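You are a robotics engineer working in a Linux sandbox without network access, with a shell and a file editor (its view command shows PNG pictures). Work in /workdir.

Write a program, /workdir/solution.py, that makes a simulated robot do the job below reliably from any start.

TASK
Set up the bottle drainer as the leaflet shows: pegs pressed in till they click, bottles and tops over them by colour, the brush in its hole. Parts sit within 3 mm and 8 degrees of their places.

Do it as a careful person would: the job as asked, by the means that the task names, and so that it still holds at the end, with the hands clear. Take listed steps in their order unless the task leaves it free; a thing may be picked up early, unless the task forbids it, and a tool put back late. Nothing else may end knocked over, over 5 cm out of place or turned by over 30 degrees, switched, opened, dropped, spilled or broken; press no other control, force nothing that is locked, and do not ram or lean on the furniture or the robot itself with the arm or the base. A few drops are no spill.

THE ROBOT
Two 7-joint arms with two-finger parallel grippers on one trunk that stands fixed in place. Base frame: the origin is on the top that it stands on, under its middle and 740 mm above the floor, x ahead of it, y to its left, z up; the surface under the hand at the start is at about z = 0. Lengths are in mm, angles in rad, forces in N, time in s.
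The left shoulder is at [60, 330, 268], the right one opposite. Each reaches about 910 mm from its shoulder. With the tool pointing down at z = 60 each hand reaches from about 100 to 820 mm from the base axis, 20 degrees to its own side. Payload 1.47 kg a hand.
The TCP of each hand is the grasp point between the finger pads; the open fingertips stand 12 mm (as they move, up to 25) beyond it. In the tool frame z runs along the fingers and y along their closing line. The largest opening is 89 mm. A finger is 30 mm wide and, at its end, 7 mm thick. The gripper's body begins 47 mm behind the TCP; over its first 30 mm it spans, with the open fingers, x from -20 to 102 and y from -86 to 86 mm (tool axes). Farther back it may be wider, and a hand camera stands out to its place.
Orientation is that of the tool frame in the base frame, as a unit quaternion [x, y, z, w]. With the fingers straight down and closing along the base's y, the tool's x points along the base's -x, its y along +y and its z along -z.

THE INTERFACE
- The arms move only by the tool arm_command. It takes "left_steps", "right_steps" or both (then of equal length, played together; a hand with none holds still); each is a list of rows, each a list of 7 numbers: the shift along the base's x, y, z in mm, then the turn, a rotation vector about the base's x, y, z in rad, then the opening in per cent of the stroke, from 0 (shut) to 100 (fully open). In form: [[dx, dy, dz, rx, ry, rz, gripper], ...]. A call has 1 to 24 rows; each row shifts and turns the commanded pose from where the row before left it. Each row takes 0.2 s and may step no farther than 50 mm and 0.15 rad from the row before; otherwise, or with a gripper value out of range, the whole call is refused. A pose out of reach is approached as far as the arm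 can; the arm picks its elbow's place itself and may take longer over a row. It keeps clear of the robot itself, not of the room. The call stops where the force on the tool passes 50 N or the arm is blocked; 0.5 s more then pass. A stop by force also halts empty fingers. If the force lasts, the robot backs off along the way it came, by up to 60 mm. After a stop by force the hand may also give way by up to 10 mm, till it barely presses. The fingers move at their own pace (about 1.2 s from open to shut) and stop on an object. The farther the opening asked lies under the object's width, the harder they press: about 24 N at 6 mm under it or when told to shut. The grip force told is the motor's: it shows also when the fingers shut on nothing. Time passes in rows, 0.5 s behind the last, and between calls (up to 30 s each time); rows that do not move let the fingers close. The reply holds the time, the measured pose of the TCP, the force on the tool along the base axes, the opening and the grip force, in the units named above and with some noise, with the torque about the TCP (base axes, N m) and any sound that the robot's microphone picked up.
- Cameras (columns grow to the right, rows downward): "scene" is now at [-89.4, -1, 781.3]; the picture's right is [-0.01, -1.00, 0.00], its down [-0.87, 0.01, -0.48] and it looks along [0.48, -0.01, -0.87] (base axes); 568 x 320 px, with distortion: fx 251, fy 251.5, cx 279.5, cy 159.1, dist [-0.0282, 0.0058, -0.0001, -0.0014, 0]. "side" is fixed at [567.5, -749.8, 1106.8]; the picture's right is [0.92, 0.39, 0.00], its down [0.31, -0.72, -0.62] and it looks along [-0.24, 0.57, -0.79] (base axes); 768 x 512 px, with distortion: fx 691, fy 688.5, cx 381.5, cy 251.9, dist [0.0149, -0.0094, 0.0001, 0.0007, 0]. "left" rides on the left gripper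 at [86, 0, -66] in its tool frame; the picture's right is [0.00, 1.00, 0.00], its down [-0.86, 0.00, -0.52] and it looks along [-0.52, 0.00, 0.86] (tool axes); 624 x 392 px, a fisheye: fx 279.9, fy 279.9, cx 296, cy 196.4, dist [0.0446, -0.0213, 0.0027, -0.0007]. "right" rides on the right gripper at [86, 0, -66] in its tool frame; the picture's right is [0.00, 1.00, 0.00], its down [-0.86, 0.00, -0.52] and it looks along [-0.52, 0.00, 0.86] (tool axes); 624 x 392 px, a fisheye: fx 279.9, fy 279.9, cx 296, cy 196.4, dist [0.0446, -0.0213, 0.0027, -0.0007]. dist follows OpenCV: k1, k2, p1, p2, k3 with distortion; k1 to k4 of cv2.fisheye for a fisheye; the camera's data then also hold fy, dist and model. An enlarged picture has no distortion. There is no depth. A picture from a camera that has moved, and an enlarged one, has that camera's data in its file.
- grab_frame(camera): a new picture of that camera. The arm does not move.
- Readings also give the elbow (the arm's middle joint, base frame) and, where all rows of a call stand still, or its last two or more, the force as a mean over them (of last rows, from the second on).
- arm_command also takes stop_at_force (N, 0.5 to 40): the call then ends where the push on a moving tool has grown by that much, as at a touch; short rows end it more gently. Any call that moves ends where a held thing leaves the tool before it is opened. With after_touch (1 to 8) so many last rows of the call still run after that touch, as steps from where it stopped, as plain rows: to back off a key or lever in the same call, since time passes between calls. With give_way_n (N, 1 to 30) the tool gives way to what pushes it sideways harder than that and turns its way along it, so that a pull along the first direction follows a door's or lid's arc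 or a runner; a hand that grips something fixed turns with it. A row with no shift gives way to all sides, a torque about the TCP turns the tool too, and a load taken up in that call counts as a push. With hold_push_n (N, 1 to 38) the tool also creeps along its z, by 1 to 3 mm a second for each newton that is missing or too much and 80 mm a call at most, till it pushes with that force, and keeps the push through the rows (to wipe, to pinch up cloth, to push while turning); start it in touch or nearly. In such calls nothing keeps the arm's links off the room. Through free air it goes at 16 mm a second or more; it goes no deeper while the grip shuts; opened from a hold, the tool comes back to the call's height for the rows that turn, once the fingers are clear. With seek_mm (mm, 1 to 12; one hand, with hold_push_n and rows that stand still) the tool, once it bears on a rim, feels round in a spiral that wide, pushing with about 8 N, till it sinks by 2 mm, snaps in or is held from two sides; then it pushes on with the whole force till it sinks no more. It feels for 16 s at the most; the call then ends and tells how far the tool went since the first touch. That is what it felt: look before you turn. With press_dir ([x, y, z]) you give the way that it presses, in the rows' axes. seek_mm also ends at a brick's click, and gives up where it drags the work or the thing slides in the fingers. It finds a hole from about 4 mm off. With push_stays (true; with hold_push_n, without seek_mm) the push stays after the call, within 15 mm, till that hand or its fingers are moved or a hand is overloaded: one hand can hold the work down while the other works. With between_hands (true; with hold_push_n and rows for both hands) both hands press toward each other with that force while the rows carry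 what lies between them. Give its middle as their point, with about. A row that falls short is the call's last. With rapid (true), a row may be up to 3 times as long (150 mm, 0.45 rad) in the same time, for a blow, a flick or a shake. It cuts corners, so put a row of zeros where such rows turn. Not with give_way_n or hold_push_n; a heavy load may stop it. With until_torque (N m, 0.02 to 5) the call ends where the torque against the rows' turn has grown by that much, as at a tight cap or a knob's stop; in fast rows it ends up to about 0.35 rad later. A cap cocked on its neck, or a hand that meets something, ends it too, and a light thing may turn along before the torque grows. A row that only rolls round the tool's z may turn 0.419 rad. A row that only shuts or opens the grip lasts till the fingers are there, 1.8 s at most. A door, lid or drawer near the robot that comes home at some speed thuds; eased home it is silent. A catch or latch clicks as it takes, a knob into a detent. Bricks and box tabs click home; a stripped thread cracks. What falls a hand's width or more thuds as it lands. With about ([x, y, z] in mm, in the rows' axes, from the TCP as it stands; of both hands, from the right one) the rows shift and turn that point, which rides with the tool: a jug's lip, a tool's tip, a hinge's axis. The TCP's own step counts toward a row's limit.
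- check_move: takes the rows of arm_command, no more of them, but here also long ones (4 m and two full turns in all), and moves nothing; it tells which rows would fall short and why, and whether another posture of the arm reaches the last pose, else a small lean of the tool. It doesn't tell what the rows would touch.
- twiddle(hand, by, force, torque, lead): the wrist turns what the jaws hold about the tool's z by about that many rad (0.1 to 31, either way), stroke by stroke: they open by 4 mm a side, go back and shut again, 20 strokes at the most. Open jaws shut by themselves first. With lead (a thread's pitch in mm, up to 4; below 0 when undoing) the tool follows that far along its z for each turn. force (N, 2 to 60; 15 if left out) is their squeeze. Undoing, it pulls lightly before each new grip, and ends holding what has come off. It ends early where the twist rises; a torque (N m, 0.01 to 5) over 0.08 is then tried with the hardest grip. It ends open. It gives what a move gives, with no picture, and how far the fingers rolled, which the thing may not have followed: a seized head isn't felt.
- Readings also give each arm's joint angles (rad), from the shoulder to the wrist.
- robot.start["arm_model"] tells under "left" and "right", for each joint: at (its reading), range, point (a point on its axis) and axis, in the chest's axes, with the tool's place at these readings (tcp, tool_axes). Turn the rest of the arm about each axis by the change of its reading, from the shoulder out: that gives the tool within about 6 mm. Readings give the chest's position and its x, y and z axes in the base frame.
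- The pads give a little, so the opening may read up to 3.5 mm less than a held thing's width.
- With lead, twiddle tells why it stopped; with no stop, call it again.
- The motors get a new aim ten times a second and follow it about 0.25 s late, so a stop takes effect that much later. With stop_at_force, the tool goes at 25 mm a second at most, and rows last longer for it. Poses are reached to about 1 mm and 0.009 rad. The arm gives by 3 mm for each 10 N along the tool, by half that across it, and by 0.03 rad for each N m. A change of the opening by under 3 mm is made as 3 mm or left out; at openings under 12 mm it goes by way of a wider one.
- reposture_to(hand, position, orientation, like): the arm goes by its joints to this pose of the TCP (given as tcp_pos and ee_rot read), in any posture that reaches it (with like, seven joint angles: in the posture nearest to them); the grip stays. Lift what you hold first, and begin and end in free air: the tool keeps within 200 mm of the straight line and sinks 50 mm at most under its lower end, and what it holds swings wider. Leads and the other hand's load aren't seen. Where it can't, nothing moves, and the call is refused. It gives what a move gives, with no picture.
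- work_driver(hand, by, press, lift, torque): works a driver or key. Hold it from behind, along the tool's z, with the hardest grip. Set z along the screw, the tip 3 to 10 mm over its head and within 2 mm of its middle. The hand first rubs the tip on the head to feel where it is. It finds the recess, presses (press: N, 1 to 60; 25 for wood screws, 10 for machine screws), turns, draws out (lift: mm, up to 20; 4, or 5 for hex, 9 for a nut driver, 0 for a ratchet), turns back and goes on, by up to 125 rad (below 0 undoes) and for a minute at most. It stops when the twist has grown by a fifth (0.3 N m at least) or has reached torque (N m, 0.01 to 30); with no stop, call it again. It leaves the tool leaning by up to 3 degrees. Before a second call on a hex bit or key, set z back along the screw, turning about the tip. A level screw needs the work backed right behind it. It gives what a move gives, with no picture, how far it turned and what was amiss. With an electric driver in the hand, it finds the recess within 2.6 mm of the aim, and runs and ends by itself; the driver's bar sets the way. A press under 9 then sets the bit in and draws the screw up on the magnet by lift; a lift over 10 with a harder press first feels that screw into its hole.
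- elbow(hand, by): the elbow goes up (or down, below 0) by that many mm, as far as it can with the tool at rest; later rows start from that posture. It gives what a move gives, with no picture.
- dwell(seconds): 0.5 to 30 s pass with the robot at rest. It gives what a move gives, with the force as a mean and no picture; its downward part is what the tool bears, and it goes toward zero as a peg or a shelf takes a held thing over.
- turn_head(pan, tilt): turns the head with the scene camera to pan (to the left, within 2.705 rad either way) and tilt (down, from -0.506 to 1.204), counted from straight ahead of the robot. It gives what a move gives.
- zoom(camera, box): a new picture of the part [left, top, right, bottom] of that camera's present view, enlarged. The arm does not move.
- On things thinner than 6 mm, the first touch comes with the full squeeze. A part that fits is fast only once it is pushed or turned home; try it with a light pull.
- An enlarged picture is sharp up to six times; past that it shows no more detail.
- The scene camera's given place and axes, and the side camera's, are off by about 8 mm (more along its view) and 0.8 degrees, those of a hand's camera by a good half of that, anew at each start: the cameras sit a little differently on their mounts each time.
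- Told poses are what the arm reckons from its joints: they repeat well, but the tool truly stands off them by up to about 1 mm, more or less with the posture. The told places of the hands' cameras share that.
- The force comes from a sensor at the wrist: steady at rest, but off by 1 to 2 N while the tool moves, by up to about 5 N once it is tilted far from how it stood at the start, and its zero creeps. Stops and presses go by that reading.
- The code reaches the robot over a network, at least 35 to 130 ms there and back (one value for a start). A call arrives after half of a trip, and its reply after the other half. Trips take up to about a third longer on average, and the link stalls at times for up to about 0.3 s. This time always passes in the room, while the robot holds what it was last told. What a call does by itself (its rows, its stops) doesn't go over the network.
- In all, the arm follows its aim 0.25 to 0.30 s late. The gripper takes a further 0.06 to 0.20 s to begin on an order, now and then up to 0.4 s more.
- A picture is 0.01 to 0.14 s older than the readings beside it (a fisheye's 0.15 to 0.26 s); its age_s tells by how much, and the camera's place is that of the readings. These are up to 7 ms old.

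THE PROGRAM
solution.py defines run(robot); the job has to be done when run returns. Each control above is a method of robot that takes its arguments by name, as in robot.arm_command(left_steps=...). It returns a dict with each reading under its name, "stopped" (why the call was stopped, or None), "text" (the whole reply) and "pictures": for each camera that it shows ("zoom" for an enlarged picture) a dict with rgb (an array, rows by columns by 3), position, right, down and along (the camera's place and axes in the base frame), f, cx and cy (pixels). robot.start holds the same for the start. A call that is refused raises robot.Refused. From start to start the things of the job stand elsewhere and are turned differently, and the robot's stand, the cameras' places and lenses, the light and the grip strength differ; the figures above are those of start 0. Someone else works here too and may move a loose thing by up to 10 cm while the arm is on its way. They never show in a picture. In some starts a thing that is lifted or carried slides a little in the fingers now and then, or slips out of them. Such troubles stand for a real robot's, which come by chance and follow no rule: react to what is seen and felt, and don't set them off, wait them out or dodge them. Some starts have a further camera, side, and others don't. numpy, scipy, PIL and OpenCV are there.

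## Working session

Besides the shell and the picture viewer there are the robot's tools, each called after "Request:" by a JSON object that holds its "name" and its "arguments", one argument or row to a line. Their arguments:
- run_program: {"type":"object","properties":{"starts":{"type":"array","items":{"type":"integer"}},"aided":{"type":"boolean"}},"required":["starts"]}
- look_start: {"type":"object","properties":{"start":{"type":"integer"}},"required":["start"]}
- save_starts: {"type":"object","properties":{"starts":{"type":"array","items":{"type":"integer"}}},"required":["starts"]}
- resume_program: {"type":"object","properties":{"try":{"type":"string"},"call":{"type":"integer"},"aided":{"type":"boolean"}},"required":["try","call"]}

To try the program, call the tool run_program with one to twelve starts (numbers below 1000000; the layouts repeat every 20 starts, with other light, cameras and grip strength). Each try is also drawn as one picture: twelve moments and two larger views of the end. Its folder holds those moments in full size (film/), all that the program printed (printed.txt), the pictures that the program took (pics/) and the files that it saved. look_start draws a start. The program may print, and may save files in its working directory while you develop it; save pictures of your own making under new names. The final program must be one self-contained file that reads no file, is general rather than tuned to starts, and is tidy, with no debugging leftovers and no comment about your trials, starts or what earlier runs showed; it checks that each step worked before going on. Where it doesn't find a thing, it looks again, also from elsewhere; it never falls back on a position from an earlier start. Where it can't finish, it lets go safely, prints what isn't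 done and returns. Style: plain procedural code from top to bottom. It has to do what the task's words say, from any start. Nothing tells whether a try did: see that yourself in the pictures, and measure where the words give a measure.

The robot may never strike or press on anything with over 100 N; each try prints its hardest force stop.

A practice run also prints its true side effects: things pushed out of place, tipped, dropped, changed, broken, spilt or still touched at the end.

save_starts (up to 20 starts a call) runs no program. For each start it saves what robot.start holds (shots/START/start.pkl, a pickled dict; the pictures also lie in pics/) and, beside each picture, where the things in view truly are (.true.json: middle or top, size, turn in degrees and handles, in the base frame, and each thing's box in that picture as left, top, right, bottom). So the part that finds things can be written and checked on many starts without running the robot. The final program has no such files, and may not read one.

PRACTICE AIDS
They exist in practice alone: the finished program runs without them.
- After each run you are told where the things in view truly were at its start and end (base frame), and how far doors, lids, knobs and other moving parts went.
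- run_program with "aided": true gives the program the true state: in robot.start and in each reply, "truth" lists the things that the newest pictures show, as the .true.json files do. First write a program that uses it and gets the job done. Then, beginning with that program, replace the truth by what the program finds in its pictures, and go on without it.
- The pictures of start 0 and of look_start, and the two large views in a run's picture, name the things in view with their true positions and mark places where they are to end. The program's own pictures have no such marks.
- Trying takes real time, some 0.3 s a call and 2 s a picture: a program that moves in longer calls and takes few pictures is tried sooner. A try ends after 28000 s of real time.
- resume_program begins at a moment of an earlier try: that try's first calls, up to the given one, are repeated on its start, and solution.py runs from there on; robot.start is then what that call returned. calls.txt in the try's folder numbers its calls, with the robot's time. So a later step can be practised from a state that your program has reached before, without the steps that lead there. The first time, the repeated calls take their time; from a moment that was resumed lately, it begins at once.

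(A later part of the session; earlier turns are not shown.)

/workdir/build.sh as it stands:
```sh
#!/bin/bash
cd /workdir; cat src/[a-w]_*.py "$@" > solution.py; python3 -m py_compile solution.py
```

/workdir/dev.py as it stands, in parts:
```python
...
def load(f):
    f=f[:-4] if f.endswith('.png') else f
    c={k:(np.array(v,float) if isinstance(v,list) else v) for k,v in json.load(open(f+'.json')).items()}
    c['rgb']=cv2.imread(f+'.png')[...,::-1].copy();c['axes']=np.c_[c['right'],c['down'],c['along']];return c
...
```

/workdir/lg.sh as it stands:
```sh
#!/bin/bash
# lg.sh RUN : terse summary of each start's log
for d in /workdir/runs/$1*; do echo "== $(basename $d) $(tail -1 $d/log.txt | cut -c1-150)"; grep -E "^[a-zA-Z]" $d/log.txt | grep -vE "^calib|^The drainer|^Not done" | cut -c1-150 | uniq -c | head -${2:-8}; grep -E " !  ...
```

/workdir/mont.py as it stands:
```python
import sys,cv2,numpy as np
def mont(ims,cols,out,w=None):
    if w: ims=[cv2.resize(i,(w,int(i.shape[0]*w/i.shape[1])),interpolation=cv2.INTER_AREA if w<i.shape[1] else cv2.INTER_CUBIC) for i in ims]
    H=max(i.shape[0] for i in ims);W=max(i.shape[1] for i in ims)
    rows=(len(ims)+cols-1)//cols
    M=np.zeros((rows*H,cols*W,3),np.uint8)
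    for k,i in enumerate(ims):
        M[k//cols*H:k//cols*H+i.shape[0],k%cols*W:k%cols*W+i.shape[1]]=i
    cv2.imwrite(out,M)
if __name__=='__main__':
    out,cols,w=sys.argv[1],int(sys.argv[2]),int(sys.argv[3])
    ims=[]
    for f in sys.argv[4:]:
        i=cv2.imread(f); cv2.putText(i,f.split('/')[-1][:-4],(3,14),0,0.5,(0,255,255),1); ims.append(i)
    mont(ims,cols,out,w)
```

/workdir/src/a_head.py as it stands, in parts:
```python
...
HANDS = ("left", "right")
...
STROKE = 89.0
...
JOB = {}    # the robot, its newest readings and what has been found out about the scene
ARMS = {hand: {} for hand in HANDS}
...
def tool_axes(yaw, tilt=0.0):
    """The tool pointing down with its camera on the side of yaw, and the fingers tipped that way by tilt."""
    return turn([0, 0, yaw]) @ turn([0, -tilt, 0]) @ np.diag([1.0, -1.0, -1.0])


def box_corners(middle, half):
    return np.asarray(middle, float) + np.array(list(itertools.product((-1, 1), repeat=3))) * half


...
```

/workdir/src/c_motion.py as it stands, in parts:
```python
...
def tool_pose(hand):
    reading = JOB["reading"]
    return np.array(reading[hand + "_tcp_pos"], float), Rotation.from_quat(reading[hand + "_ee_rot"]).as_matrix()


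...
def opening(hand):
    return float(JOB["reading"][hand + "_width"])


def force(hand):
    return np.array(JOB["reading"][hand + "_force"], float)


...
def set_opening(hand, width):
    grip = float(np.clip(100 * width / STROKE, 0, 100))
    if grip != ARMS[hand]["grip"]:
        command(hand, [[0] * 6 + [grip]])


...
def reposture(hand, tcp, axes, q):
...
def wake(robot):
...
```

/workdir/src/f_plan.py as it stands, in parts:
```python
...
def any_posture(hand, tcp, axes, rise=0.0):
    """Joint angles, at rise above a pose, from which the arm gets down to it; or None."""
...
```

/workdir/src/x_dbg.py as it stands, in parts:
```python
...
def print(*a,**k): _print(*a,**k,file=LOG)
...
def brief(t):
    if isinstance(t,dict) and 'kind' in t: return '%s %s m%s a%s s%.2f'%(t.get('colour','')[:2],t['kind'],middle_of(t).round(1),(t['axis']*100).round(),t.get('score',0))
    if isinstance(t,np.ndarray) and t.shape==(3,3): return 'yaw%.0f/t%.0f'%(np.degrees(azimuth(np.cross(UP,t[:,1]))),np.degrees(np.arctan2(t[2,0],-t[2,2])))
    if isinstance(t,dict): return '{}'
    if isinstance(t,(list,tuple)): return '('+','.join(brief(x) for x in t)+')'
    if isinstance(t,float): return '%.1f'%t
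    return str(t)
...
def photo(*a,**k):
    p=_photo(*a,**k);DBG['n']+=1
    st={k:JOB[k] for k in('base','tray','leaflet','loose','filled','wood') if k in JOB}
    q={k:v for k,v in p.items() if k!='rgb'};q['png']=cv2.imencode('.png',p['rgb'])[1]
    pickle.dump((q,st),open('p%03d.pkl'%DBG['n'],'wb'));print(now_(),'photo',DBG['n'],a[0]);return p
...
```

Request:
{"name": "run_program", "arguments": {
  "starts": [2,0,3,4],
  "aided": true
}}

```text
start 2: the program ran to its end; ended at 1110 s after 757 calls; force stops 0; side effects: none; picture: runs/016_start2/film.png
truly, at the start (base frame, mm): drainer base middle [278.0, 49.0, 14.0], turned -132.0 degrees; pink baby bottle middle [293.0, -311.0, 57.0], turned -90.0 degrees; pink bottle top middle [381.0, -224.0, 30.0], turned -90.0 degrees; green baby bottle middle [381.0, -312.0, 57.0], turned -90.0 degrees; green bottle top middle [119.0, -233.0, 26.0], turned 71.0 degrees; blue baby bottle middle [182.0, -343.0, 57.0], turned -4.0 degrees; blue bottle top middle [293.0, -223.0, 30.0], turned -90.0 degrees; teat brush middle [385.0, 330.0, 79.0], turned -90.0 degrees; long peg middle [300.0, 385.0, 54.0], turned -90.0 degrees; long peg middle [300.0, 330.0, 54.0], turned -90.0 degrees; long peg middle [300.0, 275.0, 54.0], turned -90.0 degrees; short peg middle [255.0, 370.0, 11.0], turned 132.0 degrees; short peg middle [210.0, 330.0, 24.0], turned -90.0 degrees; short peg middle [210.0, 275.0, 24.0], turned -90.0 degrees; drainer leaflet middle [559.0, 4.0, 133.0], turned -89.0 degrees; grey tray middle [290.0, 330.0, 13.0], turned -90.0 degrees
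truly, at the end (base frame, mm): drainer base middle [275.0, 50.0, 14.0], turned -132.0 degrees; pink baby bottle middle [374.0, 109.0, 80.0], turned -91.0 degrees; pink bottle top middle [320.0, 160.0, 53.0], turned -76.0 degrees; green baby bottle middle [322.0, 50.0, 80.0], turned -135.0 degrees; green bottle top middle [265.0, 100.0, 53.0], turned 160.0 degrees; blue baby bottle middle [270.0, -11.0, 80.0], turned 55.0 degrees; blue bottle top middle [213.0, 41.0, 53.0], turned -16.0 degrees; teat brush middle [195.0, -41.0, 82.0], turned -90.0 degrees; long peg middle [375.0, 109.0, 63.0], turned -89.0 degrees; long peg middle [269.0, -11.0, 63.0], turned -90.0 degrees; long peg middle [322.0, 49.0, 63.0], turned -89.0 degrees; short peg middle [212.0, 40.0, 33.0], turned -150.0 degrees; short peg middle [265.0, 99.0, 34.0], turned -90.0 degrees; short peg middle [318.0, 159.0, 33.0], turned -89.0 degrees; glass brush middle [300.0, -735.0, 99.0], turned -90.0 degrees; steel beaker middle [215.0, -735.0, 57.0], turned -90.0 degrees

start 0: the program ran to its end; ended at 398 s after 271 calls; force stops 0; side effects: none; picture: runs/016_start0/film.png
truly, at the start (base frame, mm): drainer base middle [294.0, -50.0, 14.0], turned -176.0 degrees; pink baby bottle middle [347.0, -344.0, 57.0], turned -78.0 degrees; pink bottle top middle [414.0, -239.0, 30.0], turned -78.0 degrees; green baby bottle middle [433.0, -325.0, 57.0], turned -78.0 degrees; green bottle top middle [214.0, -265.0, 30.0], turned -129.0 degrees; blue baby bottle middle [241.0, -365.0, 57.0], turned 169.0 degrees; blue bottle top middle [328.0, -258.0, 30.0], turned -78.0 degrees; teat brush middle [446.0, 292.0, 79.0], turned -87.0 degrees; long peg middle [358.0, 343.0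, 54.0], turned -87.0 degrees; long peg middle [361.0, 288.0, 54.0], turned -87.0 degrees; long peg middle [363.0, 233.0, 54.0], turned -87.0 degrees; short peg middle [253.0, 364.0, 11.0], turned -19.0 degrees; short peg middle [225.0, 310.0, 11.0], turned 104.0 degrees; short peg middle [273.0, 229.0, 24.0], turned -87.0 degrees; drainer leaflet middle [615.0, -38.0, 133.0], turned -91.0 degrees; grey tray middle [351.0, 288.0, 13.0], turned -87.0 degrees
truly, at the end (base frame, mm): drainer base middle [294.0, -51.0, 14.0], turned -176.0 degrees; pink baby bottle middle [347.0, -344.0, 57.0], turned -78.0 degrees; pink bottle top middle [414.0, -239.0, 30.0], turned -78.0 degrees; green baby bottle middle [433.0, -325.0, 57.0], turned -78.0 degrees; green bottle top middle [214.0, -265.0, 30.0], turned -129.0 degrees; blue baby bottle middle [241.0, -365.0, 57.0], turned 169.0 degrees; blue bottle top middle [328.0, -258.0, 30.0], turned -78.0 degrees; teat brush middle [446.0, 292.0, 79.0], turned -87.0 degrees; long peg middle [326.0, -85.0, 63.0], turned -88.0 degrees; long peg middle [246.0, -91.0, 64.0], turned 166.0 degrees; long peg middle [406.0, -80.0, 63.0], turned -87.0 degrees; short peg middle [254.0, 366.0, 11.0], turned 71.0 degrees; short peg middle [223.0, 310.0, 11.0], turned -166.0 degrees; short peg middle [401.0, -4.0, 33.0], turned -74.0 degrees; glass brush middle [350.0, -785.0, 99.0], turned -90.0 degrees; orange t-shirt middle [159.0, 714.0, 32.0], its own corners (two of the hem, then the upper outer ends) [[71.0, 706.0, 2.0], [144.0, 719.0, 1.0], [204.0, 616.0, 1.0], [100.0, 790.0, 1.0]], the middle of its top edge [246.0, 691.0, 2.0], 21% lying open

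start 3: the program ran to its end; ended at 1087 s after 590 calls; force stops 0; side effects: none; picture: runs/016_start3/film.png
truly, at the start (base frame, mm): drainer base middle [288.0, 90.0, 14.0], turned -94.0 degrees; pink baby bottle middle [357.0, -258.0, 57.0], turned -84.0 degrees; pink bottle top middle [436.0, -161.0, 30.0], turned -84.0 degrees; green baby bottle middle [445.0, -249.0, 57.0], turned -84.0 degrees; green bottle top middle [261.0, -179.0, 30.0], turned -84.0 degrees; blue baby bottle middle [101.0, -231.0, 53.0], turned 35.0 degrees; blue bottle top middle [348.0, -170.0, 30.0], turned -84.0 degrees; teat brush middle [435.0, 380.0, 79.0], turned -90.0 degrees; long peg middle [350.0, 435.0, 54.0], turned -90.0 degrees; long peg middle [350.0, 380.0, 54.0], turned -90.0 degrees; long peg middle [350.0, 325.0, 54.0], turned -90.0 degrees; short peg middle [307.0, 431.0, 11.0], turned -110.0 degrees; short peg middle [223.0, 363.0, 11.0], turned -42.0 degrees; short peg middle [260.0, 325.0, 24.0], turned -90.0 degrees; grey tray middle [340.0, 380.0, 13.0], turned -90.0 degrees; drainer leaflet middle [615.0, 85.0, 133.0], turned -90.0 degrees
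truly, at the end (base frame, mm): drainer base middle [289.0, 90.0, 14.0], turned -95.0 degrees; pink baby bottle middle [357.0, -258.0, 57.0], turned -84.0 degrees; pink bottle top middle [436.0, -161.0, 30.0], turned -84.0 degrees; green baby bottle middle [445.0, -249.0, 57.0], turned -84.0 degrees; green bottle top middle [261.0, -179.0, 30.0], turned -84.0 degrees; blue baby bottle middle [101.0, -231.0, 53.0], turned 35.0 degrees; blue bottle top middle [348.0, -170.0, 30.0], turned -84.0 degrees; teat brush middle [435.0, 380.0, 79.0], turned -90.0 degrees; long peg middle [327.0, 118.0, 63.0], turned -90.0 degrees; long peg middle [321.0, 38.0, 63.0], turned -90.0 degrees; long peg middle [333.0, 197.0, 63.0], turned -90.0 degrees; short peg middle [309.0, 430.0, 11.0], turned -24.0 degrees; short peg middle [219.0, 359.0, 11.0], turned -137.0 degrees; short peg middle [257.0, 203.0, 34.0], turned 0.0 degrees; glass brush middle [350.0, -685.0, 99.0], turned -90.0 degrees; steel beaker middle [265.0, -685.0, 57.0], turned -90.0 degrees

start 4: the program ran to its end; ended at 1328 s after 890 calls; force stops 0; side effects: none; picture: runs/016_start4/film.png
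truly, at the start (base frame, mm): drainer base middle [279.0, 21.0, 14.0], turned -112.0 degrees; pink baby bottle middle [290.0, -304.0, 57.0], turned -90.0 degrees; pink bottle top middle [378.0, -216.0, 30.0], turned -90.0 degrees; green baby bottle middle [378.0, -304.0, 57.0], turned -90.0 degrees; green bottle top middle [184.0, -206.0, 30.0], turned 178.0 degrees; blue baby bottle middle [175.0, -296.0, 57.0], turned 111.0 degrees; blue bottle top middle [290.0, -216.0, 30.0], turned -90.0 degrees; teat brush middle [387.0, 338.0, 79.0], turned -87.0 degrees; long peg middle [300.0, 389.0, 54.0], turned -87.0 degrees; long peg middle [302.0, 334.0, 54.0], turned -87.0 degrees; long peg middle [305.0, 279.0, 54.0], turned -87.0 degrees; short peg middle [249.0, 354.0, 11.0], turned 102.0 degrees; short peg middle [212.0, 330.0, 24.0], turned -87.0 degrees; short peg middle [215.0, 275.0, 24.0], turned -87.0 degrees; drainer leaflet middle [560.0, 72.0, 133.0], turned -92.0 degrees; grey tray middle [292.0, 333.0, 13.0], turned -87.0 degrees
truly, at the end (base frame, mm): drainer base middle [275.0, 22.0, 14.0], turned -111.0 degrees; pink baby bottle middle [348.0, 111.0, 80.0], turned -88.0 degrees; pink bottle top middle [277.0, 139.0, 53.0], turned -16.0 degrees; green baby bottle middle [318.0, 37.0, 80.0], turned -30.0 degrees; green bottle top middle [249.0, 63.0, 53.0], turned -107.0 degrees; blue baby bottle middle [292.0, -37.0, 80.0], turned 126.0 degrees; blue bottle top middle [220.0, -9.0, 53.0], turned 15.0 degrees; teat brush middle [236.0, -91.0, 82.0], turned -81.0 degrees; long peg middle [319.0, 37.0, 63.0], turned 154.0 degrees; long peg middle [291.0, -38.0, 63.0], turned -86.0 degrees; long peg middle [348.0, 112.0, 63.0], turned -75.0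 degrees; short peg middle [220.0, -11.0, 34.0], turned -107.0 degrees; short peg middle [248.0, 64.0, 33.0], turned -78.0 degrees; short peg middle [276.0, 140.0, 34.0], turned 152.0 degrees; glass brush middle [300.0, -735.0, 99.0], turned -90.0 degrees; steel beaker middle [215.0, -735.0, 57.0], turned -90.0 degrees
```

```bash
cd /workdir; ./lg.sh 016; grep -hE "check|held (top|brush)|grip .*brush" runs/016_start[24]/log.txt | cut -c1-170; grep -h "feel" runs/016_start4/log.txt | cut -c1-420 | head -12
```

```text
== 016_start0 Not done: short peg in hole 5, short peg in hole 6, pink bottle, green bottle, blue bottle, pink top, green top, blue top, yellow brush
     14 short peg in hole 5: there is no way to take the short peg
== 016_start2 The drainer is set up.
      1 pink top: the fingers did not shut on the top
== 016_start3 Not done: short peg in hole 5, short peg in hole 6, pink bottle, green bottle, blue bottle, pink top, green top, blue top, yellow brush
     14 short peg in hole 5: the fingers did not shut on the short peg
== 016_start4 The drainer is set up.
      2 pink top: the top cannot be carried there
      1 pink top: the top slipped out of the fingers
      1 green top: the left hand does not get over that place
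      1 blue top: the fingers did not shut on the top
  952   ! None stopped in row 5 (right hand): the held thing left the tool; the commanded pose is now the [274.2 144.7 101.2] [ 0.2 -0.4  0. ]
     check pi bottle m[373.4 109.2  80.1] a[  0.  -1. 100.] s0.96 off [-1.2  0.2  0.1] TRUE d[ 0.6 -0.2 -0.1] tilt0 z[27.0, 133.0]
     check gr bottle m[321.4  50.1  80.2] a[ -0.  -0. 100.] s0.96 off [0.2 0.9 0.2] TRUE d[ 0.6 -0.1 -0.2] tilt0 z[27.0, 133.0]
     check bl bottle m[269.2 -10.3  80.1] a[ -0.  -1. 100.] s0.94 off [1.1 0.  0.1] TRUE d[ 0.8 -0.7 -0.1] tilt0 z[27.0, 133.0]
  812 held top foot [-0.3  0.  28.2] -> [-0.4 -0.6 29.1] dax [-0.7  0.  -0. ] s0.93  TRUE d[ 0.6 -0.6  0.4] tilt0 z[144.0, 196.0]
     check pi top m[318.8 161.2  53.5] a[ -2.  -0. 100.] s0.87 off [1.2 0.7 0.9] TRUE d[ 1.2 -1.2 -0.5] tilt0 z[27.0, 78.0]
  898 held top foot [15.2 -0.  28.5] -> [14.8 -0.6 29.5] dax [-1.1 -0.   0.6] s0.83  TRUE d[-0.6  0.8  0.5] tilt0 z[152.0, 204.0]
     check gr top m[264.6 100.3  53.6] a[ -1.   0. 100.] s0.84 off [0.  0.4 1. ] TRUE d[ 0.4 -0.3 -0.6] tilt0 z[27.0, 78.0]
  956 held top foot [-0.1 -0.  28.1] -> [-0.9 -0.6 29.1] dax [-0.6 -0.   0. ] s0.92  TRUE d[-0.4  0.4  0.7] tilt0 z[144.0, 196.0]
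     check bl top m[212.2  41.7  52.6] a[ -1.   1. 100.] s0.84 off [ 0.9  1.3 -0. ] TRUE d[ 0.8 -0.7  0.4] tilt0 z[27.0, 78.0]
 1015 grip (left,ye brush m[379.3 330.4  79. ] a[ -0.  -0. 100.] s0.89,[379.3 330.5 136.8],yaw0/t0,40.0) -> None
 1026 held brush foot [ -0.   -0.  132.9] -> [  2.4  -0.  135.7] dax [-1.7  0.   0. ] s1.00  TRUE d[ 4.2 -0.7  3.1] tilt0 z[131.0, 281.0]
 1050 held brush foot [  2.4  -0.  135.7] -> [  2.3  -0.1 134.7] dax [ 0.2  0.  -0. ] s1.00  TRUE d[ 4.2 -0.8  1.6] tilt1 z[133.0, 284.0]
     check ye brush m[195.3 -39.8  80. ] a[ -0.  -1. 100.] s0.98 off [ 0.4 -1.5 -0. ] TRUE d[-0.3 -1.2  2. ] tilt1 z[7.0, 157.0]
     check pi bottle m[350.1 109.6  80.2] a[  0.  -0. 100.] s0.96 off [ 0.1 -1.2  0.2] TRUE d[-0.1 -0.6 -0.2] tilt0 z[27.0, 133.0]
     check gr bottle m[319.5  36.3  80.7] a[ -0.  -0. 100.] s0.96 off [-1.4  0.4  0.7] TRUE d[-0.5 -0.3 -0.7] tilt0 z[27.0, 133.0]
     check bl bottle m[292.6 -37.8  80.2] a[ -0.  -0. 100.] s0.94 off [0.6 0.7 0.2] TRUE d[-0.6 -0.2 -0.2] tilt0 z[27.0, 133.0]
  748 held top foot [ 0.2  0.  28.3] -> [ 0.  -0.1 28.5] dax [-0.3  0.  -0. ] s0.91  TRUE d[ 0.6 -0.6  0.9] tilt0 z[145.0, 196.0]
     check pi top m[277.1 140.4  53.1] a[ -1.  -0. 100.] s0.90 off [-2.1  2.3  0.5] TRUE d[-0.1 -0.4 -0.1] tilt0 z[27.0, 78.0]
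  802 held top foot [-0.1  0.  26.9] -> [-0.3 -0.2 27.7] dax [-0.5 -0.   0. ] s0.90  TRUE d[ 0.3 -0.8  0.1] tilt1 z[143.0, 195.0]
  851 held top foot [-0.   0.  27.5] -> [ 0.  -0.1 27.9] dax [-0.6  0.  -0. ] s0.90  TRUE d[ 0.5 -0.7  0.9] tilt0 z[144.0, 195.0]
     check pi top m[275.4 142.5  53.6] a[ -2.  -1. 100.] s0.90 off [-3.7  4.2  1. ] TRUE d[-0.4 -0.5 -0.6] tilt0 z[27.0, 78.0]
  908 held top foot [-0.1  0.  26.9] -> [-0.7 -0.1 28.2] dax [-0.3 -0.   0. ] s0.90  TRUE d[-0.1 -0.2  0.6] tilt1 z[143.0, 195.0]
  999 held top foot [-0.6  0.  29.1] -> [-1.1 -0.1 29.8] dax [-0.1  0.   0. ] s0.93  TRUE d[ 0.8 -0.3 -0. ] tilt0 z[146.0, 197.0]
     check pi top m[276.4 139.7  54.1] a[ -2.  -1. 100.] s0.88 off [-0.6 -0.3  1.5] TRUE d[ 0.6 -0.7 -1.1] tilt0 z[27.0, 78.0]
 1073 held top foot [-8.1  0.  30.1] -> [-8.3 -0.1 31.4] dax [-0.2  0.  -0.1] s0.92  TRUE d[ 0.6 -0.9  0.6] tilt0 z[150.0, 201.0]
     check gr top m[248.7  64.6  53.1] a[ -1.  -0. 100.] s0.84 off [ 0.1 -0.9  0.5] TRUE d[ 0.3 -0.6 -0.1] tilt0 z[27.0, 78.0]
 1180 held top foot [ 8.1  0.  31.1] -> [ 7.5 -0.1 32.2] dax [-0.8  0.   0.2] s0.91  TRUE d[0.  0.3 0.3] tilt0 z[150.0, 201.0]
     check bl top m[220.1  -8.1  53.4] a[ -2.   1. 100.] s0.83 off [-0.3  2.   0.8] TRUE d[-0.1 -0.9 -0.4] tilt0 z[27.0, 78.0]
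 1239 grip (left,ye brush m[381.7 338.6  79. ] a[ -0.  -0. 100.] s0.87,[381.8 338.6 136.8],yaw0/t0,40.0) -> None
 1250 held brush foot [ -1.2  -0.  133.5] -> [  1.3  -0.3 137. ] dax [-1.9  0.   0. ] s0.98  TRUE d[ 2.7 -1.2  3.1] tilt0 z[131.0, 281.0]
 1277 held brush foot [  1.3  -0.3 137. ] -> [  1.2  -0.3 136.4] dax [ 0.2 -0.  -0. ] s0.99  TRUE d[ 3.  -0.5  3.1] tilt1 z[134.0, 285.0]
     check ye brush m[236.8 -90.   80. ] a[  4.  -1. 100.] s0.99 off [ 3.6 -1.3 -0. ] TRUE d[-0.8 -1.   2. ] tilt3 z[6.0, 158.0]
  179 feel 16.6:0,0,-0 15.8:-0,0,-0 14.5:0,0,-0 12.7:-1,1,2 11.0:-1,1,2 11.0:2,-0,2 9.9:0,0,4 8.2:-0,1,4 6.7:-0,-1,4 6.2:-1,1,7 5.7:-1,1,8 5.3:-1,2,11 5.0:0,0,12 4.5:-1,0,14 2.3:-0,1,12 0.8:1,-0,12 dxy [ 0.2 -0.4] CLICK
  239 feel 17.2:0,-0,-0 16.1:0,-0,-0 13.8:0,0,-0 12.6:0,-0,0 11.5:-1,0,0 10.7:-1,1,2 10.3:0,1,3 9.3:0,-0,5 7.3:1,-1,3 6.4:-2,-0,5 5.8:-1,2,8 5.3:-0,-0,9 4.6:-2,1,12 4.4:-1,-1,12 2.2:2,-0,10 0.4:-1,-0,12 dxy [-0.5 -0.2] CLICK
  297 feel 17.1:-0,-0,-0 16.0:-0,-0,-0 14.6:-0,0,-0 13.1:-1,0,0 11.0:-1,-0,0 10.1:0,-0,0 8.8:-0,0,2 7.7:-0,0,3 6.5:-1,0,3 5.8:-1,1,4 4.7:-1,0,6 4.3:-1,0,8 3.3:-0,1,9 1.9:-0,0,9 0.9:-0,-0,9 dxy [ 0.5 -0.2] CLICK
  358 feel 17.7:-0,-0,0 15.9:-0,-0,0 14.7:-0,-0,0 13.4:-0,-0,0 11.5:1,1,2 10.4:-1,1,2 9.9:-1,-0,5 9.4:-2,-0,6 7.4:0,0,4 6.4:1,1,5 5.6:-3,2,10 5.5:-1,-0,10 4.8:-0,2,14 3.2:-0,0,12 1.9:-0,-0,12 dxy [-0.   0.3] CLICK
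  416 feel 17.2:-0,0,-0 15.8:-0,0,-0 14.6:-0,-0,-0 12.5:-0,-0,-0 11.6:-0,0,0 10.6:0,1,2 9.4:-1,-2,3 7.5:-1,0,3 6.5:-1,1,4 6.0:-2,2,7 5.5:-1,1,9 4.6:-2,1,12 4.2:-0,2,13 1.9:-0,-1,10 0.1:-1,-0,11 dxy [-0.4 -0.3] CLICK
  476 feel 17.7:-1,-0,1 15.7:-0,0,1 14.5:-0,-0,1 13.0:-1,2,2 11.2:-1,-0,2 10.1:-0,-1,2 9.2:-1,-2,5 8.2:-1,0,4 6.4:-1,1,5 dxy [0.  0.6] 
  517 feel 14.5:1,0,0 13.0:0,0,0 11.7:0,-0,0 9.8:0,-0,0 8.7:0,-1,0 6.9:0,-0,0 6.0:1,-0,0 5.9:0,-1,4 5.7:0,-0,6 5.1:-0,-0,8 4.5:-0,-0,10 4.1:-0,-2,12 3.6:-0,-1,13 0.9:-0,-1,11 dxy [-0.1  0.2] CLICK
  573 feel 3.1:-0,-0,0 2.1:0,-0,0 -0.1:0,-1,0 -1.1:0,-0,0 -0.7:0,-1,5 dxy [0.6 0.7] 
  638 feel 3.3:-0,-0,-0 1.8:0,-0,0 0.3:0,-0,0 -0.7:0,-0,-0 -0.9:-1,-1,5 dxy [0.6 0.3] 
  700 feel 2.3:0,-1,-0 1.0:0,-1,0 -0.6:0,-1,0 -1.0:-0,-0,3 dxy [ 0.2 -0. ] 
  759 feel 2.4:0,-1,0 1.1:0,-0,0 -0.4:0,-1,0 -0.6:0,0,3 dxy [0.2 1.1] 
  819 feel 1.3:0,-1,0 0.3:0,-0,0 -0.3:0,-1,1 -0.3:0,-2,5 dxy [0.3 0.1] 
```

View /workdir/runs/016_start2/film.png

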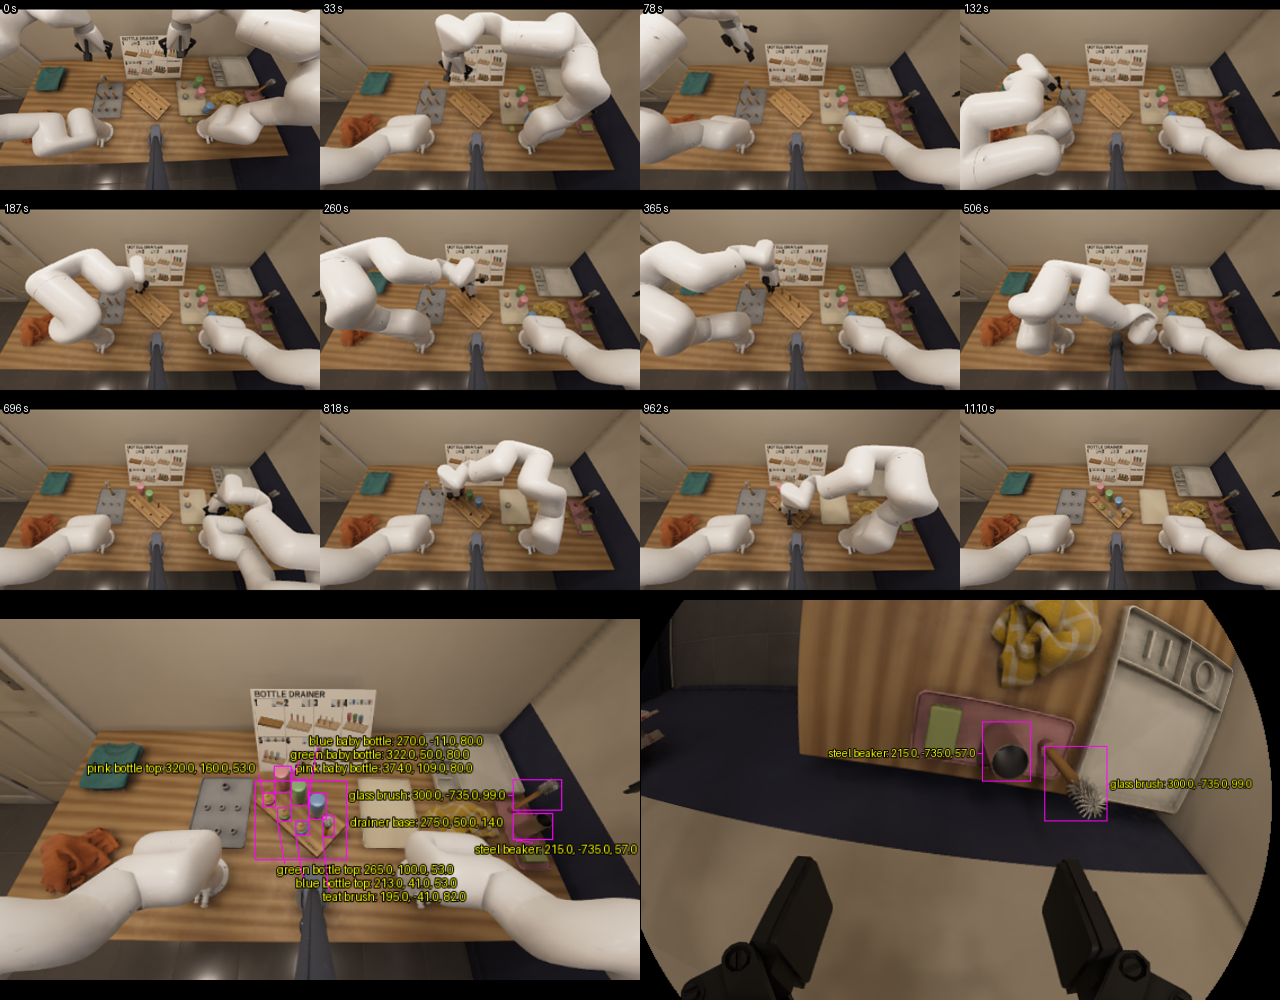

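```bash
cd /workdir && awk '$1>=720 && $1<=1000 || /^ {5,}[a-z]/ && f {f=1;print} $1>1000 && $1<5000{exit}' runs/016_start4/log.txt | grep -vE "reposture|photo|take \(|install|check" | cut -c1-200 | head -70; grep -E "PLAN|grip" runs/016_start3/log.txt | sed -n 9,14p | cut -c1-260
```

```text
  735 descend (right,[ 378.1 -215.1   32.5],yaw120/t0) -> True
  737 grip (right,pi top m[ 378.1 -215.1   29.6] a[ -0.   0. 100.] s0.92,[ 378.1 -215.1   32.5],yaw120/t0,53.8) -> None
        base m[275.4  21.6   0. ] a[-36. -93.   0.] s0.96
  748 held top foot [ 0.2  0.  28.3] -> [ 0.  -0.1 28.5] dax [-0.3  0.  -0. ] s0.91  TRUE d[ 0.6 -0.6  0.9] tilt0 z[145.0, 196.0]
  756 descend (right,[278.4 138.7  58.5],yaw120/t0,[ 0.  -0.1 28.5]) -> True
  759 feel 2.4:0,-1,0 1.1:0,-0,0 -0.4:0,-1,0 -0.6:0,0,3 dxy [0.2 1.1] 
  759 lower (right,pi top m[278.3 138.7  52.6] a[  0.   0. 100.] s0.00,False) -> -0.6
  765 let_go (right) -> pi top m[276.4 141.1  52.1] a[  0.   0. 100.] s0.00
        base m[276.7  21.2   0. ] a[-37. -93.   0.] s0.96
  775 misplaced ((9)) -> (9)
  775 PLAN pi top m[277.1 140.4  53.1] a[ -1.  -0. 100.] s0.90 right cost 1.7 w54 pick ([277.4 140.5  56. ],yaw120/t0) place ([279.2 138.1  55.5],yaw120/t0) 
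  789 descend (right,[276.7 141.   55.8],yaw120/t0) -> True
  791 grip (right,pi top m[276.4 140.9  52.9] a[ -1.  -0. 100.] s0.91,[276.7 141.   55.8],yaw120/t0,53.8) -> None
  802 held top foot [-0.1  0.  26.9] -> [-0.3 -0.2 27.7] dax [-0.5 -0.   0. ] s0.90  TRUE d[ 0.3 -0.8  0.1] tilt1 z[143.0, 195.0]
  812 descend (right,[276.3 141.4  58. ],yaw120/t-1,[-0.3 -0.2 27.7]) -> True
  819 feel 1.3:0,-1,0 0.3:0,-0,0 -0.3:0,-1,1 -0.3:0,-2,5 dxy [0.3 0.1] 
  819 lower (right,pi top m[276.4 140.9  52.9] a[ -1.  -0. 100.] s0.91) -> -0.3
  825 let_go (right) -> pi top m[274.4 142.2  52.3] a[ -1.   0. 100.] s0.00
  825 PLAN pi top m[274.4 142.2  52.3] a[ -1.   0. 100.] s1.00 right cost 1.7 w54 pick ([274.6 142.1  55.2],yaw120/t0) place ([279.2 138.1  55.5],yaw120/t0) 
  841 descend (right,[274.2 141.8  55.7],yaw120/t0) -> True
  843 grip (right,pi top m[274.  141.9  52.8] a[ -1.   0. 100.] s0.92,[274.2 141.8  55.7],yaw120/t0,53.8) -> None
        base m[275.8  21.8   0. ] a[-36. -93.   0.] s0.97
  851 held top foot [-0.   0.  27.5] -> [ 0.  -0.1 27.9] dax [-0.6  0.  -0. ] s0.90  TRUE d[ 0.5 -0.7  0.9] tilt0 z[144.0, 195.0]
  860 descend (right,[278.7 138.9  57.9],yaw120/t0,[ 0.  -0.1 27.9]) -> True
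  863 feel 1.8:0,-1,0 0.1:0,-1,0 -0.4:0,-1,2 -0.4:-1,-2,6 dxy [0.3 1.3] 
  863 lower (right,pi top m[278.6 138.8  52.6] a[  0.   0. 100.] s0.00,False) -> -0.4
  869 let_go (right) -> pi top m[275.1 142.6  52.3] a[ -0.   0. 100.] s0.00
        base m[276.5  21.6   0. ] a[-36. -93.   0.] s0.95
  878 misplaced ((9)) -> (9)
  878 PLAN pi top m[275.4 142.5  53.6] a[ -2.  -1. 100.] s0.90 right cost 1.2 w54 pick ([275.9 142.7  56.5],yaw120/t0) place ([279.1 138.3  55.5],yaw120/t0) 
  896 descend (right,[275.3 143.   55.9],yaw120/t0) -> True
  898 grip (right,pi top m[274.9 142.8  53. ] a[ -1.  -1. 100.] s0.92,[275.3 143.   55.9],yaw120/t0,53.8) -> None
  908 held top foot [-0.1  0.  26.9] -> [-0.7 -0.1 28.2] dax [-0.3 -0.   0. ] s0.90  TRUE d[-0.1 -0.2  0.6] tilt1 z[143.0, 195.0]
  917 descend (right,[274.  142.7  58.5],yaw-165/t-1,[-0.7 -0.1 28.2]) -> True
  922 feel 1.8:2,-2,1 0.2:2,-3,2 -0.3:2,-4,2 -0.9:2,-3,4 dxy [-0.2  0.3] 
  922 lower (right,pi top m[274.9 142.8  53. ] a[ -1.  -1. 100.] s0.92) -> -0.9
  929 let_go (right) -> pi top m[272.2 145.   52.2] a[ -2.  -0. 100.] s0.00
  929 PLAN pi top m[272.2 145.   52.2] a[ -2.  -0. 100.] s1.00 right cost 1.6 w54 pick ([272.8 145.1  55.1],yaw15/t0) place ([279.1 138.3  55.5],yaw15/t0) 
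  948 descend (right,[274.8 145.6  55.9],yaw15/t0) -> True
  950 grip (right,pi top m[274.2 145.5  53. ] a[ -2.  -0. 100.] s0.95,[274.8 145.6  55.9],yaw15/t0,53.8) -> None
  952   ! None stopped in row 5 (right hand): the held thing left the tool; the commanded pose is now the [274.2 144.7 101.2] [ 0.2 -0.4  0. ]
  972 look_at ([274.2 144.7   0. ],0) missing []
  972 PLAN pi top m[274.3 145.7  52.6] a[  0.  -0. 100.] s0.84 left cost 1.5 w54 pick ([274.3 145.7  55.5],yaw15/t0) place ([279.1 138.3  55.5],yaw15/t0) 
  989 descend (left,[274.  145.1  55.5],yaw15/t0) -> True
  990 grip (left,pi top m[274.  145.   52.7] a[ -0.  -0. 100.] s0.93,[274.  145.1  55.5],yaw15/t0,53.8) -> None
        base m[275.6  22.3   0. ] a[-35. -94.   0.] s0.94
  999 held top foot [-0.6  0.  29.1] -> [-1.1 -0.1 29.8] dax [-0.1  0.   0. ] s0.93  TRUE d[ 0.8 -0.3 -0. ] tilt0 z[146.0, 197.0]
  450 PLAN pe short peg m[307.5 431.6  11. ] a[35. 94.  1.] s0.87 left cost 2.1 w23 pick ([311.4 442.4  33.4],yaw70/t-23) place ([228.8 122.7  51.1],yaw0/t67) 
  471 grip (left,pe short peg m[305.9 432.1  11. ] a[35. 94.  1.] s0.91,[309.9 442.9  33.3],yaw69/t-23,22.8) RAISED the fingers did not shut on the short peg
  483 PLAN pe short peg m[309.2 429.8  11. ] a[36. 93.  1.] s0.83 left cost 3.9 w19 pick ([313.3 440.5  33.3],yaw69/t-23) place ([228.7 122.7  51. ],yaw0/t67) 
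  504 grip (left,pe short peg m[309.1 430.2  11. ] a[36. 93.  1.] s0.94,[313.2 441.   33.3],yaw69/t-23,18.8) RAISED the fingers did not shut on the short peg
  516 PLAN pe short peg m[315.4 426.6  10.9] a[41. 91.  1.] s0.84 left cost 3.2 w23 pick ([315.7 427.3  33.2],yaw-114/t40) place ([403.1 325.1  33.2],yaw-0/t40) station pe short peg m[404.  325.1  10.9] a[-100.    0.    0.] s0.84
  562 grip (left,pe short peg m[315.6 427.1  11. ] a[41. 91.  1.] s0.90,[315.9 427.8  33.2],yaw-114/t40,22.8) RAISED the fingers did not shut on the short peg
```

```bash
cd /workdir && grep -E "^ +base m" runs/016_start2/log.txt | cut -c14-30 | tr '\n' ' '; echo; awk '$2+0>465 && $2+0<480' runs/016_start3/calls.txt | head -3; head -c 600 runs/016_start3/calls.txt; grep -nE " 4[67][0-9]\.[0-9]" runs/016_start3/calls.txt | cut -c1-220 | head -14
```

```text
m[280.2  49.5   0 m[279.8  51.5   0 m[275.9  51.1   0 m[275.1  49.6   0 m[280.4  50.9   0 m[278.7  53.6   0 m[273.3  50.3   0 m[275.   47.4   0 m[277.4  49.2   0 m[277.   49.5   0 m[277.1  49.8   0 m[276.  50.   0.] m[275.4  50.4   0 m[274.9  50.9   0 m[274.7  49.9   0 m[274.2  50.7   0 m[274.4  51.2   0 m[274.3  51.2   0 m[274.7  51.    0 m[274.5  51.1   0 m[274.9  50.7   0 m[274.7  51.1   0 m[274.8  51.3   0 m[274.6  51.8   0 m[274.4  51.1   0 m[274.5  51.2   0 m[274.8  50.6   0 m[274.5  50.8   0 m[274.5  51.4   0 m[274.5  51.2   0 m[274.6  51.3   0 
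312 465.3 s arm_command
313 466.0 s arm_command
314 466.8 s arm_command
1 1.2 s arm_command
2 3.1 s reposture_to
3 4.2 s arm_command
4 6.0 s reposture_to
5 7.4 s turn_head
6 7.4 s grab_frame
7 7.5 s zoom
8 11.3 s turn_head
9 11.4 s grab_frame
10 11.4 s zoom
11 15.2 s turn_head
12 15.3 s grab_frame
13 15.3 s zoom
14 17.9 s check_move
15 23.4 s arm_command
16 25.3 s arm_command
17 25.4 s zoom
18 25.5 s check_move
19 30.1 s arm_command
20 30.1 s zoom
21 30.2 s check_move
22 34.4 s arm_command
23 34.4 s zoom
24 34.6 s check_move
25 39.1 s arm_command
26 39.2 s zoom
27 40.3 s arm_command
28 44.1 s reposture_to
29 44.1 s check_move
30 49.5 s arm_command
31 51.5 s arm_co311:311 460.4 s arm_command
312:312 465.3 s arm_command
313:313 466.0 s arm_command
314:314 466.8 s arm_command
315:315 468.6 s arm_command
316:316 469.9 s arm_command
317:317 471.1 s arm_command
318:318 473.5 s arm_command
319:319 473.5 s check_move
320:320 478.3 s arm_command
321:321 478.3 s zoom
322:322 478.4 s check_move
```

```bash
cd /workdir && cat > src/x_res.py <<'EOF'


def resume(robot,s,run=None,n=None):
    S=pickle.load(open(f'/workdir/shots/{s%20}/start.pkl','rb'))
    class R0: start=dict(S,**{k:v for k,v in robot.start.items() if k not in('pictures',)})
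    wake(R0);JOB['robot']=robot
    for h in HANDS: ARMS[h]['grip']=min(100,opening(h)/STROKE*100)
    if run:
        q,st=pickle.load(open(f'/workdir/runs/{run}/p{n:03d}.pkl','rb'));JOB.update(st)
        fx=[l for l in open(f'/workdir/runs/{run}/log.txt') if l.startswith('calib')][:2]
        for h,l in zip(('right','left'),fx):
            v=np.array(l[l.index('['):].replace('[',' ').replace(']',' ').split(),float);ARMS[h]['fix']=v*[1,1,1,.001,.001,.001]
        for h in HANDS: ARMS[h]['parked']=abs(abs(tool_pose(h)[0][1])-690)<5
def save(name,p): cv2.imwrite(name+'.png',p['rgb'][...,::-1])
EOF
cat > src/x2.py <<'EOF'
def run(robot):
    resume(robot,3);h='left';tcp,ax=tool_pose(h);print(tcp,brief(ax),opening(h))
    ARMS[h]['grip']=22.8/.89
    p=np.array([300,150,200.]);R=tool_axes(2.0,1.1);reposture('right',p,R,any_posture('right',p,R))
    box=box_corners([308,437,18],[28,28,20])
    save('a1',photo('right',box));save('a2',photo(h,box))
    for w in (18,14,11):
        set_opening(h,w);print(w,opening(h),JOB['reading']['left_grip_force'],force(h),tool_pose(h)[0],[ (t['centre'],t['tilt']) for t in JOB['reading']['truth'] if t['name']=='short peg'])
        save(f'b{w}',photo('right',box))
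    set_opening(h,0);print(opening(h),JOB['reading']['left_grip_force']);save('c1',photo('right',box));save('c2',photo(h,box))
EOF
./build.sh src/x_dbg.py src/x_res.py src/x2.py
```

```text
(no output)
```

Request:
{"name": "resume_program", "arguments": {
  "try": "016_start3",
  "call": 315,
  "aided": true
}}

```text
start 3: the program ran to its end; ended at 476 s after 13 calls; force stops 0; side effects: dryer short is still touched; picture: runs/017_start3/film.png
truly, at the start (base frame, mm): drainer base middle [288.0, 90.0, 14.0], turned -94.0 degrees; pink baby bottle middle [357.0, -258.0, 57.0], turned -84.0 degrees; pink bottle top middle [436.0, -161.0, 30.0], turned -84.0 degrees; green baby bottle middle [445.0, -249.0, 57.0], turned -84.0 degrees; green bottle top middle [261.0, -179.0, 30.0], turned -84.0 degrees; blue baby bottle middle [101.0, -231.0, 53.0], turned 35.0 degrees; blue bottle top middle [348.0, -170.0, 30.0], turned -84.0 degrees; teat brush middle [435.0, 380.0, 79.0], turned -90.0 degrees; long peg middle [350.0, 435.0, 54.0], turned -90.0 degrees; long peg middle [350.0, 380.0, 54.0], turned -90.0 degrees; long peg middle [350.0, 325.0, 54.0], turned -90.0 degrees; short peg middle [307.0, 431.0, 11.0], turned -110.0 degrees; short peg middle [223.0, 363.0, 11.0], turned -42.0 degrees; short peg middle [260.0, 325.0, 24.0], turned -90.0 degrees; grey tray middle [340.0, 380.0, 13.0], turned -90.0 degrees; drainer leaflet middle [615.0, 85.0, 133.0], turned -90.0 degrees
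truly, at the end (base frame, mm): drainer base middle [288.0, 91.0, 14.0], turned -94.0 degrees; pink baby bottle middle [357.0, -258.0, 57.0], turned -84.0 degrees; pink bottle top middle [436.0, -161.0, 30.0], turned -84.0 degrees; green baby bottle middle [445.0, -249.0, 57.0], turned -84.0 degrees; green bottle top middle [261.0, -179.0, 30.0], turned -84.0 degrees; blue baby bottle middle [101.0, -231.0, 53.0], turned 35.0 degrees; blue bottle top middle [348.0, -170.0, 30.0], turned -84.0 degrees; teat brush middle [435.0, 380.0, 79.0], turned -90.0 degrees; long peg middle [327.0, 118.0, 64.0], turned -90.0 degrees; long peg middle [321.0, 38.0, 63.0], turned -89.0 degrees; long peg middle [332.0, 197.0, 64.0], turned -90.0 degrees; short peg middle [306.0, 431.0, 11.0], turned 158.0 degrees; short peg middle [222.0, 362.0, 11.0], turned -133.0 degrees; short peg middle [257.0, 203.0, 34.0], turned 1.0 degrees; grey tray middle [340.0, 380.0, 13.0], turned -90.0 degrees; drainer leaflet middle [615.0, 85.0, 133.0], turned -90.0 degrees
```

```bash
cd /workdir && cat runs/017_start3/log.txt | grep -v photo; cd runs/017_start3; python3 ../../mont.py /workdir/tmp/m.png 4 400 a1.png b18.png b14.png b11.png c1.png a2.png c2.png
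```

```text
[309.9 442.8  43.5] yaw69/t-23 22.8
  470 reposture (right,[300. 150. 200.],yaw115/t63,[ 1.1  0.1 -0.3  2.2  1.5  1.  -2.3]) -> None
18 18.0 0.0 [ 0.1  0.7 -0.3] [309.8 442.9  43.6] [([306.0, 432.0, 11.0], 90), ([221.0, 362.0, 11.0], 90), ([257.0, 203.0, 34.0], 1)]
14 13.9 0.1 [ 0.   0.7 -0.3] [309.8 442.9  43.6] [([306.0, 432.0, 11.0], 90), ([221.0, 362.0, 11.0], 90), ([257.0, 203.0, 34.0], 1)]
11 10.8 0.0 [-0.1  0.7 -0.3] [309.8 442.9  43.5] [([306.0, 432.0, 11.0], 90), ([221.0, 362.0, 11.0], 90), ([257.0, 203.0, 34.0], 1)]
0.0 22.0
```

View /workdir/tmp/m.png

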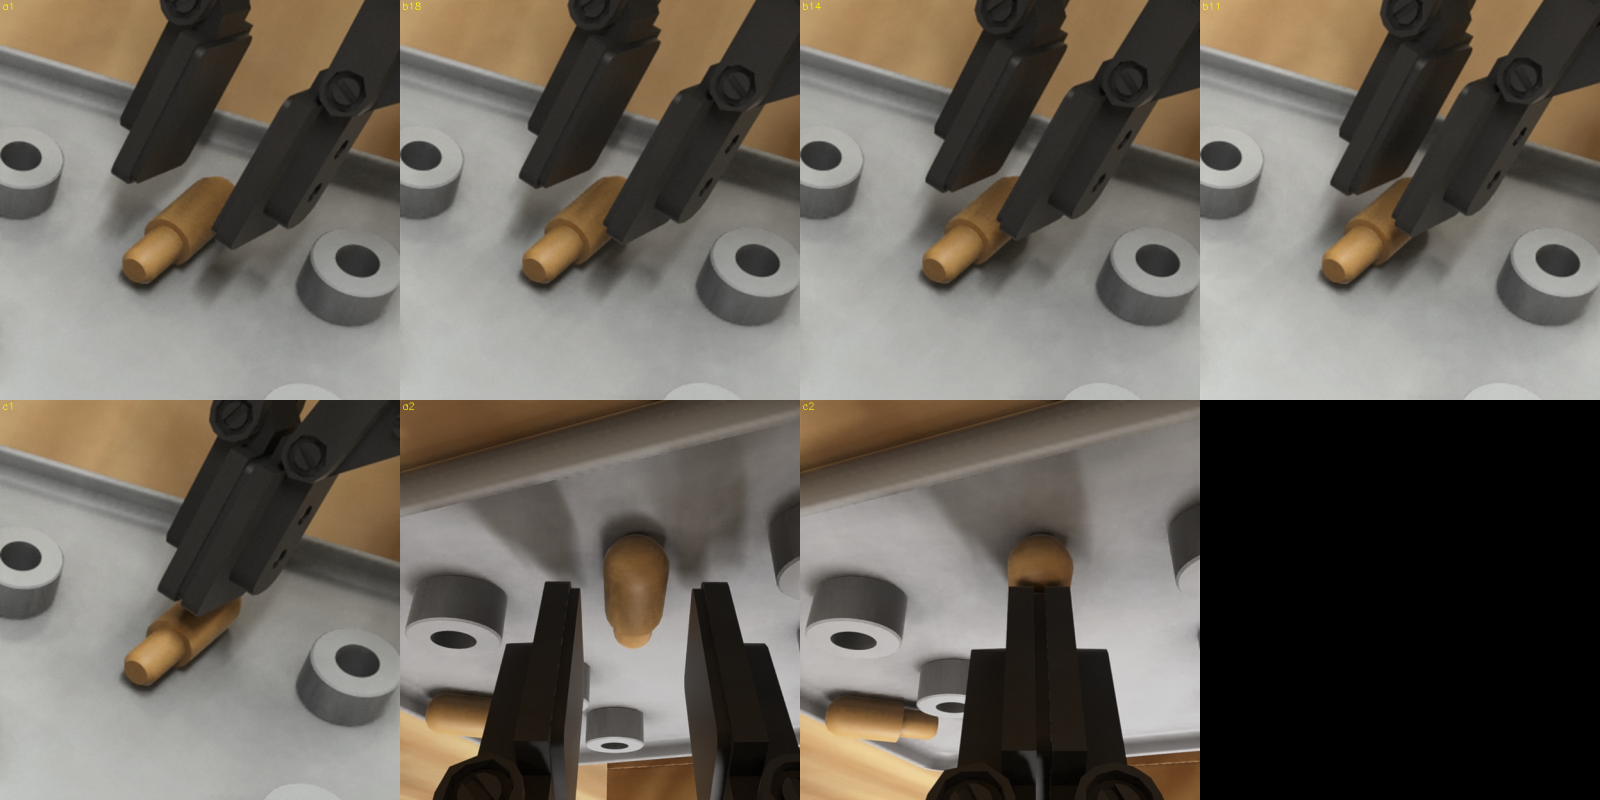

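Request:
{"name": "resume_program", "arguments": {
  "try": "016_start3",
  "call": 316,
  "aided": true
}}

```text
start 3: the program ran to its end; ended at 478 s after 13 calls; force stops 0; side effects: dryer short is still touched; picture: runs/018_start3/film.png
truly, at the start (base frame, mm): drainer base middle [288.0, 90.0, 14.0], turned -94.0 degrees; pink baby bottle middle [357.0, -258.0, 57.0], turned -84.0 degrees; pink bottle top middle [436.0, -161.0, 30.0], turned -84.0 degrees; green baby bottle middle [445.0, -249.0, 57.0], turned -84.0 degrees; green bottle top middle [261.0, -179.0, 30.0], turned -84.0 degrees; blue baby bottle middle [101.0, -231.0, 53.0], turned 35.0 degrees; blue bottle top middle [348.0, -170.0, 30.0], turned -84.0 degrees; teat brush middle [435.0, 380.0, 79.0], turned -90.0 degrees; long peg middle [350.0, 435.0, 54.0], turned -90.0 degrees; long peg middle [350.0, 380.0, 54.0], turned -90.0 degrees; long peg middle [350.0, 325.0, 54.0], turned -90.0 degrees; short peg middle [307.0, 431.0, 11.0], turned -110.0 degrees; short peg middle [223.0, 363.0, 11.0], turned -42.0 degrees; short peg middle [260.0, 325.0, 24.0], turned -90.0 degrees; grey tray middle [340.0, 380.0, 13.0], turned -90.0 degrees; drainer leaflet middle [615.0, 85.0, 133.0], turned -90.0 degrees
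truly, at the end (base frame, mm): drainer base middle [288.0, 91.0, 14.0], turned -94.0 degrees; pink baby bottle middle [357.0, -258.0, 57.0], turned -84.0 degrees; pink bottle top middle [436.0, -161.0, 30.0], turned -84.0 degrees; green baby bottle middle [445.0, -249.0, 57.0], turned -84.0 degrees; green bottle top middle [261.0, -179.0, 30.0], turned -84.0 degrees; blue baby bottle middle [101.0, -231.0, 53.0], turned 35.0 degrees; blue bottle top middle [348.0, -170.0, 30.0], turned -84.0 degrees; teat brush middle [435.0, 380.0, 79.0], turned -90.0 degrees; long peg middle [327.0, 118.0, 64.0], turned -90.0 degrees; long peg middle [321.0, 38.0, 63.0], turned -89.0 degrees; long peg middle [332.0, 197.0, 64.0], turned -90.0 degrees; short peg middle [307.0, 430.0, 11.0], turned 159.0 degrees; short peg middle [222.0, 361.0, 11.0], turned -133.0 degrees; short peg middle [257.0, 203.0, 34.0], turned 1.0 degrees; grey tray middle [340.0, 380.0, 13.0], turned -90.0 degrees; drainer leaflet middle [615.0, 85.0, 133.0], turned -90.0 degrees
```

```bash
cd /workdir && cat runs/018_start3/log.txt | grep -v photo; cd runs/018_start3; python3 ../../mont.py /workdir/tmp/m.png 4 400 a1.png b18.png b14.png b11.png c1.png a2.png c2.png
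```

```text
[310.8 443.5  44.8] yaw70/t-23 0.0
  471 reposture (right,[300. 150. 200.],yaw115/t63,[ 1.1  0.1 -0.3  2.2  1.5  1.  -2.3]) -> None
18 18.0 0.1 [ 0.2  0.9 -0.7] [309.6 443.2  43.4] [([309.0, 429.0, 11.0], 90), ([222.0, 361.0, 11.0], 90), ([257.0, 203.0, 34.0], 1)]
14 13.9 0.1 [0.5 1.  0.5] [309.9 443.5  43.9] [([309.0, 429.0, 11.0], 90), ([222.0, 361.0, 11.0], 90), ([257.0, 203.0, 34.0], 1)]
11 11.2 0.4 [0.6 0.6 0.9] [310.  443.5  44.2] [([309.0, 430.0, 11.0], 90), ([222.0, 361.0, 11.0], 90), ([257.0, 203.0, 34.0], 1)]
0.0 22.4
```

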